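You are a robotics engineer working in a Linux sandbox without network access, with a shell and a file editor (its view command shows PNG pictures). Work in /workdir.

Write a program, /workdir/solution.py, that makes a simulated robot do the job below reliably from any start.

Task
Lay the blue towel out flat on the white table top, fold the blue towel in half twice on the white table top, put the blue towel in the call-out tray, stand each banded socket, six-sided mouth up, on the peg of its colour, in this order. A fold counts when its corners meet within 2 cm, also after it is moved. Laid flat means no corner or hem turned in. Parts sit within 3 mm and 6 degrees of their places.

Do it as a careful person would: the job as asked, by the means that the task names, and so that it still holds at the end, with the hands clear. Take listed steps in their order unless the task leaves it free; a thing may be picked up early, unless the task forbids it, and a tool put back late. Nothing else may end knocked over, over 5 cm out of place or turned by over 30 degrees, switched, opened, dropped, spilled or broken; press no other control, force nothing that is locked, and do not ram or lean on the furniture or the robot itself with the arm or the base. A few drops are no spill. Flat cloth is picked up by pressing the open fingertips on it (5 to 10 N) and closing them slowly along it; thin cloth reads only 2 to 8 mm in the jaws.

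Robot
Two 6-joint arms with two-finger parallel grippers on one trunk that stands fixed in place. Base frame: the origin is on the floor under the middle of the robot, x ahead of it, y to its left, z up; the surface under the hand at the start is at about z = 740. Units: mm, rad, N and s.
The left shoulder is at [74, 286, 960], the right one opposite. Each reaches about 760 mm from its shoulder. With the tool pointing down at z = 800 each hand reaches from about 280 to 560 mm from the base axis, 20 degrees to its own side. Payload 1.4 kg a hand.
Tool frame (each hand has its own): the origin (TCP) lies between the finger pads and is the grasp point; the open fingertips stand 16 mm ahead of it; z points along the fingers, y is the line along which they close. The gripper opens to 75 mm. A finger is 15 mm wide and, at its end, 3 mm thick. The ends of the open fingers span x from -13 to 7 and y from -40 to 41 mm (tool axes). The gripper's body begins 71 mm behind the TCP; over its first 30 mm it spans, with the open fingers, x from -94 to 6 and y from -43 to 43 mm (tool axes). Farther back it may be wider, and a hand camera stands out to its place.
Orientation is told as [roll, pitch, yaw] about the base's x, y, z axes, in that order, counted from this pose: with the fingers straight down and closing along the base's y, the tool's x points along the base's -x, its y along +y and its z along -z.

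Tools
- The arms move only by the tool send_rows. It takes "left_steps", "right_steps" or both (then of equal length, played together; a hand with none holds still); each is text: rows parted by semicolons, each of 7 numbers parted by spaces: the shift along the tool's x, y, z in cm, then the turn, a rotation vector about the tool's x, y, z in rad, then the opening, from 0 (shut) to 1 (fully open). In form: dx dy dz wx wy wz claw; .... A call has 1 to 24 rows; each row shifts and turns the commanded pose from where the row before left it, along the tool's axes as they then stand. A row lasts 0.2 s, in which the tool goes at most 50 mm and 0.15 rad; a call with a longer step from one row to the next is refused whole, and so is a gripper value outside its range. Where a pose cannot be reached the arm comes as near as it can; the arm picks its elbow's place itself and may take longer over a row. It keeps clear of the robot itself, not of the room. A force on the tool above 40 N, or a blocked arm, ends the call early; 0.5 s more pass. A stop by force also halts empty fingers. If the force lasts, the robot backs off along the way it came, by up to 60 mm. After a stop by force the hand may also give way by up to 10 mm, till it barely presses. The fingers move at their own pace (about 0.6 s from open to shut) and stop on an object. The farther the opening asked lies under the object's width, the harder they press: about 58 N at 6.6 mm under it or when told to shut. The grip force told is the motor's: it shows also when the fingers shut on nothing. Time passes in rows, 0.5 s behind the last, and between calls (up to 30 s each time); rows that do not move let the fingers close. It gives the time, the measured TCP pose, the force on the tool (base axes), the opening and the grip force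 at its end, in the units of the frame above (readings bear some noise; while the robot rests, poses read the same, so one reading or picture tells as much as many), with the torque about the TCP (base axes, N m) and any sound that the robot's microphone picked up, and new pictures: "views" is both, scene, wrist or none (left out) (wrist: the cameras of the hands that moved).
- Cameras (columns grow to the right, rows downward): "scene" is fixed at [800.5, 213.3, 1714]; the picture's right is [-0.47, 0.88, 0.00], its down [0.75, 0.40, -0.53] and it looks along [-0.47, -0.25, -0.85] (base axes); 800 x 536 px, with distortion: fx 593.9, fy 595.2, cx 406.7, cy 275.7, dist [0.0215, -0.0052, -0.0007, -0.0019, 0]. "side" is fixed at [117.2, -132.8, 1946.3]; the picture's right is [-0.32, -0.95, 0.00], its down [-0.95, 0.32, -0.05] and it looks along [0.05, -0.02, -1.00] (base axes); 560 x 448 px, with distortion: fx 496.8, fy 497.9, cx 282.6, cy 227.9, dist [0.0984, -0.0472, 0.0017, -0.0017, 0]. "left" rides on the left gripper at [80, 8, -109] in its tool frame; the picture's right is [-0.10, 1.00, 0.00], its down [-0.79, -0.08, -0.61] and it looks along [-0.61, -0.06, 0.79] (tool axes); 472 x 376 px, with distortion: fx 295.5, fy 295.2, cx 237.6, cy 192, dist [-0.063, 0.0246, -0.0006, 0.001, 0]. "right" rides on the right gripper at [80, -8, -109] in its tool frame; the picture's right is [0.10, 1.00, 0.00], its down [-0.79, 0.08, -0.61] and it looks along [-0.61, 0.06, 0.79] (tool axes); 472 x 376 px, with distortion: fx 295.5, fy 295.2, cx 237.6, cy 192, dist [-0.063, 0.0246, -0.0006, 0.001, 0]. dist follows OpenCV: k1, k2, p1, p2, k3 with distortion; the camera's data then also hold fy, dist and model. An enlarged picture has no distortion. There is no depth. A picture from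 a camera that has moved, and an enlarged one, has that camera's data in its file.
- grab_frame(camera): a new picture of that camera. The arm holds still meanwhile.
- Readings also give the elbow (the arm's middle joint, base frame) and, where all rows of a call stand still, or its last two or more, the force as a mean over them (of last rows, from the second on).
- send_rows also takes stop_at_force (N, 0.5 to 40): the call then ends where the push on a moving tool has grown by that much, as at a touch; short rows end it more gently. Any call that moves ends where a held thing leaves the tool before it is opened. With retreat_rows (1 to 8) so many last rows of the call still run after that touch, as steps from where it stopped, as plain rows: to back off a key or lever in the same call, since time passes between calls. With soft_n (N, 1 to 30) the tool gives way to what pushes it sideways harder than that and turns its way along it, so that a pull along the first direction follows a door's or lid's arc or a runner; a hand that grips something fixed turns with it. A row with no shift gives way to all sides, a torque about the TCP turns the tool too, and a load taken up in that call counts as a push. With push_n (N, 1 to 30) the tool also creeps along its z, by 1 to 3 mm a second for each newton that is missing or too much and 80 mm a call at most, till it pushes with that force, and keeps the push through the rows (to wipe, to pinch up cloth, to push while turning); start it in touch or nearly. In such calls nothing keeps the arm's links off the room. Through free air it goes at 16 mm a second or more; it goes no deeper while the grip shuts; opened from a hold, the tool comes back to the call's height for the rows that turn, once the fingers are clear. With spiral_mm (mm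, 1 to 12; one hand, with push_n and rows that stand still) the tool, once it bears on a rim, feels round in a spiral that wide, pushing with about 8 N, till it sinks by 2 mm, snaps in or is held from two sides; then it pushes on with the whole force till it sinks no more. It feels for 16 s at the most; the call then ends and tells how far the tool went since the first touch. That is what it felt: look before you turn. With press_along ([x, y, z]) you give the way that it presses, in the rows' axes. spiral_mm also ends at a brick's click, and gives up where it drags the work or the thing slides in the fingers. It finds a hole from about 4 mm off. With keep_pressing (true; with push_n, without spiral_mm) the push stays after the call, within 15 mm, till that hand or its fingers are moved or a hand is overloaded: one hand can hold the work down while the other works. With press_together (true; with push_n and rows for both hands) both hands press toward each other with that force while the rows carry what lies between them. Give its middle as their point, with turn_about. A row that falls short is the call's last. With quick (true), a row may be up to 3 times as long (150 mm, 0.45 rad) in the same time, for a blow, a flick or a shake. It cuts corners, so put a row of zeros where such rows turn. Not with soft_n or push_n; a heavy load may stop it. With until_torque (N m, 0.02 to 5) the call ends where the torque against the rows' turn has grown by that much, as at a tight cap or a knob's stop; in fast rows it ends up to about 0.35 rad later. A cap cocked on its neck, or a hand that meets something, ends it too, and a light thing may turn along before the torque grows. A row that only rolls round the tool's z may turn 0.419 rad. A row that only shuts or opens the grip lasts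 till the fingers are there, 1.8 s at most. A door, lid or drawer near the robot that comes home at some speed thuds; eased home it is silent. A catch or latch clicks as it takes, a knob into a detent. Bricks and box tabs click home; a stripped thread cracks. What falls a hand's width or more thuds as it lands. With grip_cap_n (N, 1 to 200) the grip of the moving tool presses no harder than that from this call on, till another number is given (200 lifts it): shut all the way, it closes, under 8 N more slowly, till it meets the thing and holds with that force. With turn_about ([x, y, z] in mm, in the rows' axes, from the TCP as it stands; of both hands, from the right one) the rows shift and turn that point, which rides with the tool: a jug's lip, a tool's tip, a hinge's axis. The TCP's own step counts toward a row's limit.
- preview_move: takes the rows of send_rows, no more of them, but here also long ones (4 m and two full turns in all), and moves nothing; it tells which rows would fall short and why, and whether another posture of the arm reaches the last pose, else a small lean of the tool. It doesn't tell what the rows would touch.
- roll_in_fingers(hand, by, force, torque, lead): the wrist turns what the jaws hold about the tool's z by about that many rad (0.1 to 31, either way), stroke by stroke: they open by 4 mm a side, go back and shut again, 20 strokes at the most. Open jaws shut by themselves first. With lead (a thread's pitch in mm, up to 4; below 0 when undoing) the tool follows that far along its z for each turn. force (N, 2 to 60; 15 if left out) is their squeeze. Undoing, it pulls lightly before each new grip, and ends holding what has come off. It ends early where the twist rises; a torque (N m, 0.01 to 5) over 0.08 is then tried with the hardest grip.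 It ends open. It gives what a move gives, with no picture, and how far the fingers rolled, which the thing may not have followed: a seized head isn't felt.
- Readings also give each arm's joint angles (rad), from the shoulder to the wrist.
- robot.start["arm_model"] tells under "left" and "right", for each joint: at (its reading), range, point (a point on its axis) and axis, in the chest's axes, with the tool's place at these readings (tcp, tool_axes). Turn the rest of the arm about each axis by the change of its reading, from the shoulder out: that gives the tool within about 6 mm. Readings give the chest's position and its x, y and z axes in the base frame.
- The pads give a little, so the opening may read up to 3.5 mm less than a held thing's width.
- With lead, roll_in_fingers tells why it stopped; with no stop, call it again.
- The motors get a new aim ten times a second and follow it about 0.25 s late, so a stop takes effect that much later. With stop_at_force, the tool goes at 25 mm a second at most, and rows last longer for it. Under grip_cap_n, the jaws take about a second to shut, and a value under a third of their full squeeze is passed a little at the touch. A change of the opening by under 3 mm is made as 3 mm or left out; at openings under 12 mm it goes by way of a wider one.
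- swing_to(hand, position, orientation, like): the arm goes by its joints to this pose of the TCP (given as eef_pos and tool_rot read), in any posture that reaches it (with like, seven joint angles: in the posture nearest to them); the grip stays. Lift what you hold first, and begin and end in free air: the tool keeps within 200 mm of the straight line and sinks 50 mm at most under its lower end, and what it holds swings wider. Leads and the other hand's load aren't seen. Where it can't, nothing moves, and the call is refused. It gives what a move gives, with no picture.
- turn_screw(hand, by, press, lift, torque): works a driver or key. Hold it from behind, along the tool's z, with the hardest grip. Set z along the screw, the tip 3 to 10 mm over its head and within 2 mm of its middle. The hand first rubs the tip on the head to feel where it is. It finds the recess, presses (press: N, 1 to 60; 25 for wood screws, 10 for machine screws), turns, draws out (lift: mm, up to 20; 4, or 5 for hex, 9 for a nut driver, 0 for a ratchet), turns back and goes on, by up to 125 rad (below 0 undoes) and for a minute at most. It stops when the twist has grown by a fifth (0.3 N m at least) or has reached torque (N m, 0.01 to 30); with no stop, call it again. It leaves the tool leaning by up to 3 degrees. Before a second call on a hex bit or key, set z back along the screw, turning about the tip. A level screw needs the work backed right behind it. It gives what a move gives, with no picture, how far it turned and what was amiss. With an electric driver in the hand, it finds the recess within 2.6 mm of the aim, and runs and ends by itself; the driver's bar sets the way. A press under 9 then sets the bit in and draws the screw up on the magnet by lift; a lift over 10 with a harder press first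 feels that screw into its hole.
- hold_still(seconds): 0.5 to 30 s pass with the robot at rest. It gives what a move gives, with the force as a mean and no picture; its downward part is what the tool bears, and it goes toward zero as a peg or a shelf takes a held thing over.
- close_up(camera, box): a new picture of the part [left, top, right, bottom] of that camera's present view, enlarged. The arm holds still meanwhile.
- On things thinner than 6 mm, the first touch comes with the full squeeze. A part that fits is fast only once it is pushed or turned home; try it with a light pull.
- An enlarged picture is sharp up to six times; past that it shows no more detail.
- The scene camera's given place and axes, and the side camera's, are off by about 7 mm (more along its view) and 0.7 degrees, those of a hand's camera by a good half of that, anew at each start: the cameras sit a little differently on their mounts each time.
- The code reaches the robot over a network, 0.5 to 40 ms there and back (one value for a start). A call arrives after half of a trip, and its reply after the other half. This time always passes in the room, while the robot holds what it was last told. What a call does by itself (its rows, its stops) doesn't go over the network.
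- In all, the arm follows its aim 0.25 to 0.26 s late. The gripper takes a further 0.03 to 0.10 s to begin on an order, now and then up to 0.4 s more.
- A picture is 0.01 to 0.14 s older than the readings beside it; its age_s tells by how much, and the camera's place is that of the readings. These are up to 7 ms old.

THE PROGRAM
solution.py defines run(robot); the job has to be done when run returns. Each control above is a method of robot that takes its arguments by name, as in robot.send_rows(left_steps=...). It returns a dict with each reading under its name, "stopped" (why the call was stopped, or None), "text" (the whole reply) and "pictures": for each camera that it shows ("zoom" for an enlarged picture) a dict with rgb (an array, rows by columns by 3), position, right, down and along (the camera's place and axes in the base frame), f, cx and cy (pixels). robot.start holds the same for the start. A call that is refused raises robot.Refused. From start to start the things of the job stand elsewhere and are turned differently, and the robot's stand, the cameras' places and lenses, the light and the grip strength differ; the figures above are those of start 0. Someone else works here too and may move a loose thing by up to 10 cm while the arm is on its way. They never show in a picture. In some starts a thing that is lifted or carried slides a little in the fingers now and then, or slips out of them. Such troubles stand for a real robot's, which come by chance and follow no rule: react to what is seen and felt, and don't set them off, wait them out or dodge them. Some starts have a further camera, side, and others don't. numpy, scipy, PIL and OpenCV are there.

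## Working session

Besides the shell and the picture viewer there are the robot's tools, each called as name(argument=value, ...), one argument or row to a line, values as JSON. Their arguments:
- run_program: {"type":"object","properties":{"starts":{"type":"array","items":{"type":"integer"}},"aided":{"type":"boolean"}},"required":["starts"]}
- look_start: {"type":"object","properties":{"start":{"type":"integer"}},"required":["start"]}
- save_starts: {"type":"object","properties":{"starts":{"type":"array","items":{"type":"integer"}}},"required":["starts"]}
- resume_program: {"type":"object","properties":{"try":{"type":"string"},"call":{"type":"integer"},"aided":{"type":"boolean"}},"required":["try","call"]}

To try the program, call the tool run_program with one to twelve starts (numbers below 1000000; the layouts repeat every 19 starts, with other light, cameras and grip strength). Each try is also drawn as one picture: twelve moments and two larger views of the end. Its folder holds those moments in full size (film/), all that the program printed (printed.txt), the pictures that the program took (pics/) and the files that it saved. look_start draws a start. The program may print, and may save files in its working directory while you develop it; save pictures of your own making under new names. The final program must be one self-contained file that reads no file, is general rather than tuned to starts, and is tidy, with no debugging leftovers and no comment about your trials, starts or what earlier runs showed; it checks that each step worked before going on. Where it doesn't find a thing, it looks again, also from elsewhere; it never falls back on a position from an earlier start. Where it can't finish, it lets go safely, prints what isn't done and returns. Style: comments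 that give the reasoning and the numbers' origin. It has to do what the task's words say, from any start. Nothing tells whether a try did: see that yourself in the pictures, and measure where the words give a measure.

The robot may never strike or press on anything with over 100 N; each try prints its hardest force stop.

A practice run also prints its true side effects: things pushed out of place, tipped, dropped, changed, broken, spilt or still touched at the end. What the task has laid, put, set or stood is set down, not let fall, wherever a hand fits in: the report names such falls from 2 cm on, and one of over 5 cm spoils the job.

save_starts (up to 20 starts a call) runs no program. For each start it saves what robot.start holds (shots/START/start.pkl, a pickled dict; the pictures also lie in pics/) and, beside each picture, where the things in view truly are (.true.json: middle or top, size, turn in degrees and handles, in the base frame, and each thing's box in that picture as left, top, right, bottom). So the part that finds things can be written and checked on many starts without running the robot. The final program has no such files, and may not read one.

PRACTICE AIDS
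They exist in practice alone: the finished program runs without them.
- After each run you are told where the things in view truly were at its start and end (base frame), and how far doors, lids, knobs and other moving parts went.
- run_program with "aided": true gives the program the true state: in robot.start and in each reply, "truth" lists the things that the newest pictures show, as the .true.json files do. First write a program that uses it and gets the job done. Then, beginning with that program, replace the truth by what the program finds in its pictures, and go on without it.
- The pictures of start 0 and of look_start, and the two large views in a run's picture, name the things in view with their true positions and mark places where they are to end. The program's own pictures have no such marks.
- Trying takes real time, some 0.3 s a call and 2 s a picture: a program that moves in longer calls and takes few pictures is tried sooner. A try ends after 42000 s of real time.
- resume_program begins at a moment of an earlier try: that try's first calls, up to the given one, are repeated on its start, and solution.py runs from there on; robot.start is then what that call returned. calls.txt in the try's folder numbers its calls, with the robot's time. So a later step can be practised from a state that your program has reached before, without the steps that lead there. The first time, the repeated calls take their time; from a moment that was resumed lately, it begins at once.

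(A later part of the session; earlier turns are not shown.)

```bash
cd /workdir; cat dev/t40.py
```

```text
import sys, pickle; sys.argv=['']
import core as C, numpy as np
from core import *
class Bot: start=None
src=open('/workdir/dev/debug.py').read()
ns=dict(vars(C)); ns['__name__']='offline'; exec(src, ns)
import os; os.chdir('/workdir/tmp')
rig, cal, s = ns['load_state'](Bot, '/workdir/runs/065_start7/state.pkl')
rig.ground=lambda p: TABLE_Z
length, aside = 172, 21
for P0,vh in (((350,-335),-1.15),((360,-300),-1.15),((380,-300),-1.25)):
    v = toward(vh); fwd = np.cross(UP, v); R = aim(vh, 1.57); P=np.array([*P0,746.])
    out=[]
    for a, z, tilt in ((0.35, 110, 0.1), (0.7, 60, 0.35), (1.0, 22, 0.5), (1.3, 4, 0.55), (1.5, 2, 0.55)):
        u = rot(np.cross(UP, fwd) * a) @ UP
        L=(P + z * UP, rot(np.cross(v, UP) * -tilt) @ rot(np.cross(UP, fwd) * min(a * 1.5, 1.57)) @ R)
        tip = L[0] + u * length - aside * v
        tr=next((tr for tr in np.arange(min(a,.4), -0.6, -0.1) if rig.room('right', tip, trailing(aim(vh + np.pi - 0.15 * (a < 1)), fwd, tr)) > 0.04), None)
        Rr=(tip, trailing(aim(vh + np.pi- 0.15 * (a < 1)), fwd, tr or 0))
        out.append('L%.2f z%.2f tr%s gap%.0f'%(rig.room('left',*L), L[1][2,2], tr and round(tr,1), rig.arm_gap(dict(left=L,right=Rr))))
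    print(P0,vh,out)
```

```bash
cd /workdir; cat src/10_geometry.py | sed -n 1,75p; cat src/30_rig.py
```

```text
from itertools import product

import cv2
import numpy as np
from scipy import ndimage
from scipy.optimize import least_squares, linear_sum_assignment
from scipy.spatial.transform import Rotation

HANDS = ('left', 'right')
UP = np.array([0.0, 0.0, 1.0])
TABLE_Z = 740.0  # given in the task


# ----------------------------------------------------------------------------------------------
# Geometry and the arms' kinematics
# ----------------------------------------------------------------------------------------------

def rot(v):
    """Rotation matrix of a rotation vector."""
    return cv2.Rodrigues(np.asarray(v, float))[0]


def rotvec(R):
    return Rotation.from_matrix(R).as_rotvec()


def unit(v):
    v = np.asarray(v, float)
    return v / max(np.linalg.norm(v), 1e-9)


def dist(a, b):
    """Distance on the table, heights left aside."""
    return np.hypot(*np.moveaxis(np.asarray(a, float)[..., :2] - np.asarray(b, float)[..., :2], -1, 0))


def at_height(p, z):
    p = np.asarray(p, float)
    return np.concatenate([p[..., :2], np.broadcast_to(np.asarray(z, float)[..., None], p.shape[:-1] + (1,))], -1)


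def heading(v):
    return np.arctan2(v[1], v[0])


def toward(angle):
    return np.array([np.cos(angle), np.sin(angle), 0.0])


def wrap(angle):
    return (angle + np.pi) % (2 * np.pi) - np.pi


FINGERS_DOWN = np.diag([-1.0, 1.0, -1.0])


def aim(yaw, lean=0.0):
    """Tool axes with the fingers leaning from straight down toward `yaw`; the jaws close level."""
    return rot([0, 0, yaw]) @ rot([0, -lean, 0]) @ FINGERS_DOWN


def trailing(R, forward, angle):
    """Tool axes tilted so that the fingers point back against the way that the hand goes."""
    return rot(np.cross(UP, forward) * angle) @ R


# Link lengths and joint ranges as robot.start["arm_model"] gives them. The joints are taken as
# base turn, shoulder, elbow, wrist pitch, wrist yaw and roll.
SHOULDER = {'left': np.array([60.0, 300.0, 960.0]), 'right': np.array([60.0, -300.0, 960.0])}
SHOULDER_OUT, UPPER_ARM, FOREARM, FOREARM_BEND, WRIST = 20.0, 264.0, 252.24, 0.2402, 74.0
WRIST_TO_TCP = np.array([43.6, 0.0, 166.5])
# The elbow is kept 0.25 rad from straight, which costs 4 mm of reach: a stretched arm cannot tell forces.
JOINT_LOW = np.array([-2.58, -1.535, FOREARM_BEND + 0.25, -1.535, -1.535, -2.059])
JOINT_HIGH = np.array([2.58, 2.059, 3.054, 1.535, 1.535, 2.059])



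# ----------------------------------------------------------------------------------------------
# Moving and looking, in the true frame
# ----------------------------------------------------------------------------------------------

class GiveUp(Exception):
    """The job cannot be carried on; the text says why."""


FULL_OPENING = 75.0
FINGER_END = np.array([-3.0, 0.0, 16.0])  # middle of the fingers' ends in the tool frame (task)
FINGER_APEX = np.array([[6.0, -39.3, 16.0], [6.0, 39.3, 16.0]])  # the open fingers' corners nearest the camera
ROWS_PER_CALL = 24
ROW_TURN = 0.12  # rad a row, under the 0.15 allowed
CHEST = np.array([[-130.0, -430.0, 800.0], [165.0, 430.0, 860.0]])  # the plate that bears the arms, from pictures
# Points on the gripper's body (task), on the wrist behind it and on the camera's case, in the tool frame.
HAND_HULL = np.array([(x, y, z) for xs, ys, zs in (((-94, -44, 6), (-43, 0, 43), (-71, -101)), ((-85, 0), (-40, 40), (-140, -200)),
                                                   ((66, 97), (-24, 24), (-97, -125))) for x in xs for y in ys for z in zs], float)
OPEN_FINGERS = np.array([(-3, way * y, z) for way in (-1, 1) for y, z in ((41, 16), (46, -10), (50, -35))], float)
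JAW_SLIDES = np.array([(x, y, z) for x in (-60, 0) for y in (-70, 70) for z in (-60, -100)], float)  # with the jaws open


def chest_gap(points):
    return np.linalg.norm(np.maximum(np.maximum(CHEST[0] - points, points - CHEST[1]), 0), axis=-1)


def yaw_of(R):
    return heading(np.cross(R[:, 1], UP))


def hull(tip, R, points=HAND_HULL):
    return tip + (points - FINGER_END) @ R.T


class Rig:
    """The robot with calibrated poses. A hand's pose is (place of the fingers' end, tool axes)."""

    def __init__(self, robot):
        self.robot = robot
        self.reply = robot.start
        self.arms = {hand: Arm(hand, robot.start) for hand in HANDS}
        self.fixed = {name: View(picture) for name, picture in robot.start['pictures'].items() if name not in HANDS}
        self.lenses = {name: View(picture) for name, picture in robot.start['pictures'].items()}
        self.jaws = {hand: FULL_OPENING for hand in HANDS}
        self.ground = lambda points: TABLE_Z  # height of what stands under the points, once that is known
        self.at_rest = True

    def call(self, control, **arguments):
        reply = getattr(self.robot, control)(**arguments)
        if 'left_eef_pos' in reply:
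            self.reply = reply
        return reply

    def joints(self, hand):
        return joints_for(hand, *self.arms[hand].read(self.reply))

    def pose(self, hand):
        p, R = self.arms[hand].true_pose(self.joints(hand))
        return p + R @ FINGER_END, R

    def tip(self, hand):
        return self.pose(hand)[0]

    def axes(self, hand):
        return self.pose(hand)[1]

    def opening(self, hand):
        return self.reply[hand + '_opening']

    def joints_at(self, hand, tip, R):
        return self.arms[hand].motor_joints(tip - R @ FINGER_END, R)

    def room(self, hand, tip, R):
        """How freely the hand takes the pose: rad to a joint's stop, with 100 mm to chest or table counted as 1."""
        points = hull(tip, R)
        mast = dist(tip - 257 * R[:, 2], [0, 0]) - 130  # the wrist must stay off the post between the shoulders
        shoulder = min(dist(part[part[:, 2] < 1050], SHOULDER[hand]).min(initial=200) - least  # and the hand off its arm's foot
                       for part, least in ((points, 70), (hull(tip, R, JAW_SLIDES), 97)))
        gap = min(chest_gap(np.vstack([points, hull(tip, R, OPEN_FINGERS)])).min(), (points[:, 2] - self.ground(points)).min(), mast, shoulder)
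        return min(self.arms[hand].room(tip - R @ FINGER_END, R), gap / 100)

    def body(self, hand, tip, R):
        """Points all along the arm and round the hand."""
        points, _ = chain(hand, self.joints_at(hand, tip, R))
        return np.vstack([np.linspace(a, b, 5) for a, b in zip(points, points[1:])] + [hull(tip, R)])

    def arm_gap(self, poses):
        """Between the two arms. Under some 45 mm the robot holds them back, and does not tell."""
        left, right = (self.body(hand, *(poses.get(hand) or self.pose(hand))) for hand in HANDS)
        return np.linalg.norm(left[:, None] - right, axis=-1).min()

    def leg(self, hand, begin, end, count):
        """Motor joints along a straight line, or along an even joint move if the line leaves the reach."""
        (p0, R0), (p1, R1) = begin, end
        parts = np.arange(1, count + 1) / count
        turn = rotvec(R0.T @ R1)
        line = np.array([self.joints_at(hand, p0 + s * (p1 - p0), R0 @ rot(s * turn)) for s in parts])
        first = self.joints_at(hand, p0, R0)
        jumps = np.abs(np.diff(np.vstack([first, line]), axis=0)).max()
        if (line > JOINT_LOW).all() and (line < JOINT_HIGH).all() and jumps < 0.5:
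            return line
        return first + parts[:, None] * (np.clip(line[-1], JOINT_LOW + 0.02, JOINT_HIGH - 0.02) - first)

    def move(self, paths, speed=200.0, rest=0, **options):
        """Leads the hands through their poses together, at `speed` mm a second at most.

        Each move starts from the measured pose, so what the soft joints fell short of before is
        made good. Returns the last reply; its "stopped" tells if the move ended early.
        """
        paths = {hand: [self.pose(hand)] + [self.within_reach(hand, *pose, margin=0.0) for pose in path] for hand, path in paths.items()}
        poses = {hand: [self.arms[hand].read(self.reply)] for hand in paths}
        scale = 3 if options.get('quick') else 1
        for k in range(1, max(map(len, paths.values()))):
            ends = {hand: (path[min(k - 1, len(path) - 1)], path[min(k, len(path) - 1)]) for hand, path in paths.items()}
            count, over = 1, max(max(np.linalg.norm(b[0] - a[0]) / (0.2 * speed),
                                     np.linalg.norm(rotvec(a[1].T @ b[1])) / ROW_TURN / scale) for a, b in ends.values())
            while True:
                count = max(1, int(np.ceil(count * over)))
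                legs = {hand: [(points[4], R) for points, R in (chain(hand, q) for q in self.leg(hand, *ends[hand], count))]
                        for hand in paths}
                over = max(max(np.linalg.norm(b[0] - a[0]) / 49, np.linalg.norm(rotvec(a[1].T @ b[1])) / 0.147) / scale
                           for hand in paths for a, b in zip(poses[hand][-1:] + legs[hand], legs[hand]))
                if over <= 1:
                    break
            for hand in paths:
                poses[hand] += legs[hand]
        rows = {hand: [np.r_[a[1].T @ (b[0] - a[0]) / 10, rotvec(a[1].T @ b[1]), self.jaws[hand] / FULL_OPENING]
                       for a, b in zip(chain_, chain_[1:] + chain_[-1:] * rest)] for hand, chain_ in poses.items()}
        return self.send(rows, **options)

    def send(self, rows, **options):
        count, self.at_rest = len(next(iter(rows.values()))), False
        for first in range(0, count, ROWS_PER_CALL):
            steps = {hand + '_steps': ';'.join(' '.join('%.5f' % v for v in row) for row in part[first:first + ROWS_PER_CALL])
                     for hand, part in rows.items()}
            reply = self.call('send_rows', **steps, **options)
            if reply['stopped']:
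                break
        return reply

    def go(self, hand, tip, R=None, **options):
        return self.move({hand: [(np.asarray(tip, float), self.axes(hand) if R is None else R)]}, **options)

    def shift(self, hands, by, **options):
        hands = [hands] if isinstance(hands, str) else hands
        return self.move({hand: [(self.tip(hand) + by, self.axes(hand))] for hand in hands}, **options)

    def set_jaws(self, hands, openings, **options):
        """One row for each opening (mm) while the hands stand still."""
        hands = [hands] if isinstance(hands, str) else hands
        self.jaws.update({hand: openings[-1] for hand in hands})
        return self.send({hand: [np.r_[np.zeros(6), o / FULL_OPENING] for o in openings] for hand in hands}, **options)

    def camera_pose(self, name):
        if name in HANDS:
            return self.arms[name].camera_pose(self.joints(name))
        return self.fixed[name].p, self.fixed[name].R

    def steady(self, name):
        """A picture is older than the readings, so a hand's camera must be at rest for its pose to be known."""
        if name in HANDS and not self.at_rest:
            self.call('hold_still', seconds=0.5)
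            self.at_rest = True

    def look(self, name):
        self.steady(name)
        picture = self.call('grab_frame', camera=name)['pictures'][name]
        return View(picture, *self.camera_pose(name))

    def outlook(self, name):
        """The camera's present pose and lens, without taking a picture."""
        return View(self.lenses[name].picture, *self.camera_pose(name))

    def look_at(self, name, points):
        """An enlarged picture that just holds the points, as far as the camera covers them."""
        self.steady(name)
        whole = self.outlook(name)
        uv = np.clip(whole.pixels(points).reshape(-1, 2), 0, whole.size)
        share = np.clip((np.ptp(uv, axis=0) / whole.size).max(), 1 / 6, 1)  # sharp up to six times (task)
        half = share * whole.size / 2
        middle = np.clip((uv.min(0) + uv.max(0)) / 2, half, whole.size - half)
        box = [int(v) for v in np.r_[middle - half, middle + half]]
        picture = self.call('close_up', camera=name, box=box)['pictures']['zoom']
        return View(picture, *self.camera_pose(name))

    def parked(self, hand):
        """Swung out to its own side, a hand hides nothing of the table from the fixed cameras."""
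        yaw = 1.6 if hand == 'left' else -1.6
        return at_height(SHOULDER[hand] + 260 * toward(yaw), 950), aim(yaw)

    def park(self, hands=HANDS):
        """Parks the hands together, and one by one if they stop each other."""
        for group in [hands] + [[hand] for hand in hands] * 2:
            away = [hand for hand in group if np.linalg.norm(self.tip(hand) - self.parked(hand)[0]) > 30]
            if away:
                self.jaws.update({hand: FULL_OPENING for hand in away})
                self.move({hand: self.way_to(hand, *self.parked(hand)) for hand in away}, speed=240)

    def way_to(self, hand, tip, R, over=TABLE_Z + 130):
        """Poses that rise, travel and sink. The default height clears even the crumpled towel.

        The travel keeps on an arc round the shoulder, as a straight line could cut the chest.
        """
        now, R0 = self.pose(hand)
        way = []
        if now[2] < over - 15:
            way.append(self.within_reach(hand, at_height(now, over), R0))
        a, b = now - SHOULDER[hand], tip - SHOULDER[hand]
        if abs(wrap(heading(b) - heading(a))) > 0.9:
            q = (self.joints_at(hand, *(way[-1] if way else (now, R0)))
                 + self.joints_at(hand, *self.within_reach(hand, at_height(tip, max(over, tip[2])), R))) / 2
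            p, middle = self.arms[hand].true_pose(q)
            p = p + middle @ FINGER_END
            way.append(self.within_reach(hand, at_height(p, max(p[2], over)), middle))
        if tip[2] < over - 15:
            way.append(self.within_reach(hand, at_height(tip, over), R))
        return way + [(tip, R)]

    def within_reach(self, hand, tip, R, margin=0.08):
        """The pose itself, or one with the fingers leaning outward, then raised, then drawn in, as little as needed."""
        outward = unit(at_height(tip - SHOULDER[hand], 0))
        for short in (0, 25, 50, 100):
            for rise in range(0, 100, 12):
                for lean in np.arange(0, 1.5, 0.05):
                    pose = tip + rise * UP - short * outward, rot(np.cross(outward, UP) * lean) @ R
                    if self.room(hand, *pose) > margin:
                        return pose
        return tip, R

    def reached(self, hand, tip):
        return np.linalg.norm(self.tip(hand) - tip) < 15  # the soft joints rest up to a centimetre off (task)

    def clear_of_fingers(self, hand, view, points):
        """Which points the hand's camera sees past its open fingers."""
        place, axes = self.arms[hand].camera_in_tool()
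        sight = (points - view.p) @ view.R @ axes.T
        # Where the sight lines pass the fingers' face that is turned to the camera.
        _, y, z = np.moveaxis(place + sight * ((FINGER_APEX[0, 0] - place[0]) / np.minimum(sight[..., :1], -1e-3)), -1, 0)
        return view.shows(points) & ((z > 24) | ((np.abs(y) < 32) & (z > -30)))

    def carry_poses(self, hand, points, yaw):
        """Poses through the points with one yaw, as near to the wanted one as the arm allows."""
        best = (np.inf, None)
        for turn in sorted(np.arange(-3.0, 3.1, 0.2), key=abs):
            poses = [self.within_reach(hand, point, aim(yaw + turn)) for point in points]
            miss = max(np.linalg.norm(pose[0] - point) + 1000 * (self.room(hand, *pose) < 0.05) for pose, point in zip(poses, points))
            best = min(best, (miss + 25 * abs(turn), poses), key=lambda choice: choice[0])
            if best[0] <= 25 * abs(turn) + 5:
                break
        return best[1]

    def least_lean(self, hand, points, yaw):
        """The least lean with which level jaws reach all the points, or None."""
        for lean in list(np.arange(0, 0.85, 0.05)) + [-0.1, -0.2, -0.3]:
            if all(self.room(hand, point, aim(yaw, lean)) > 0.06 for point in points):
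                return lean
        return None
```

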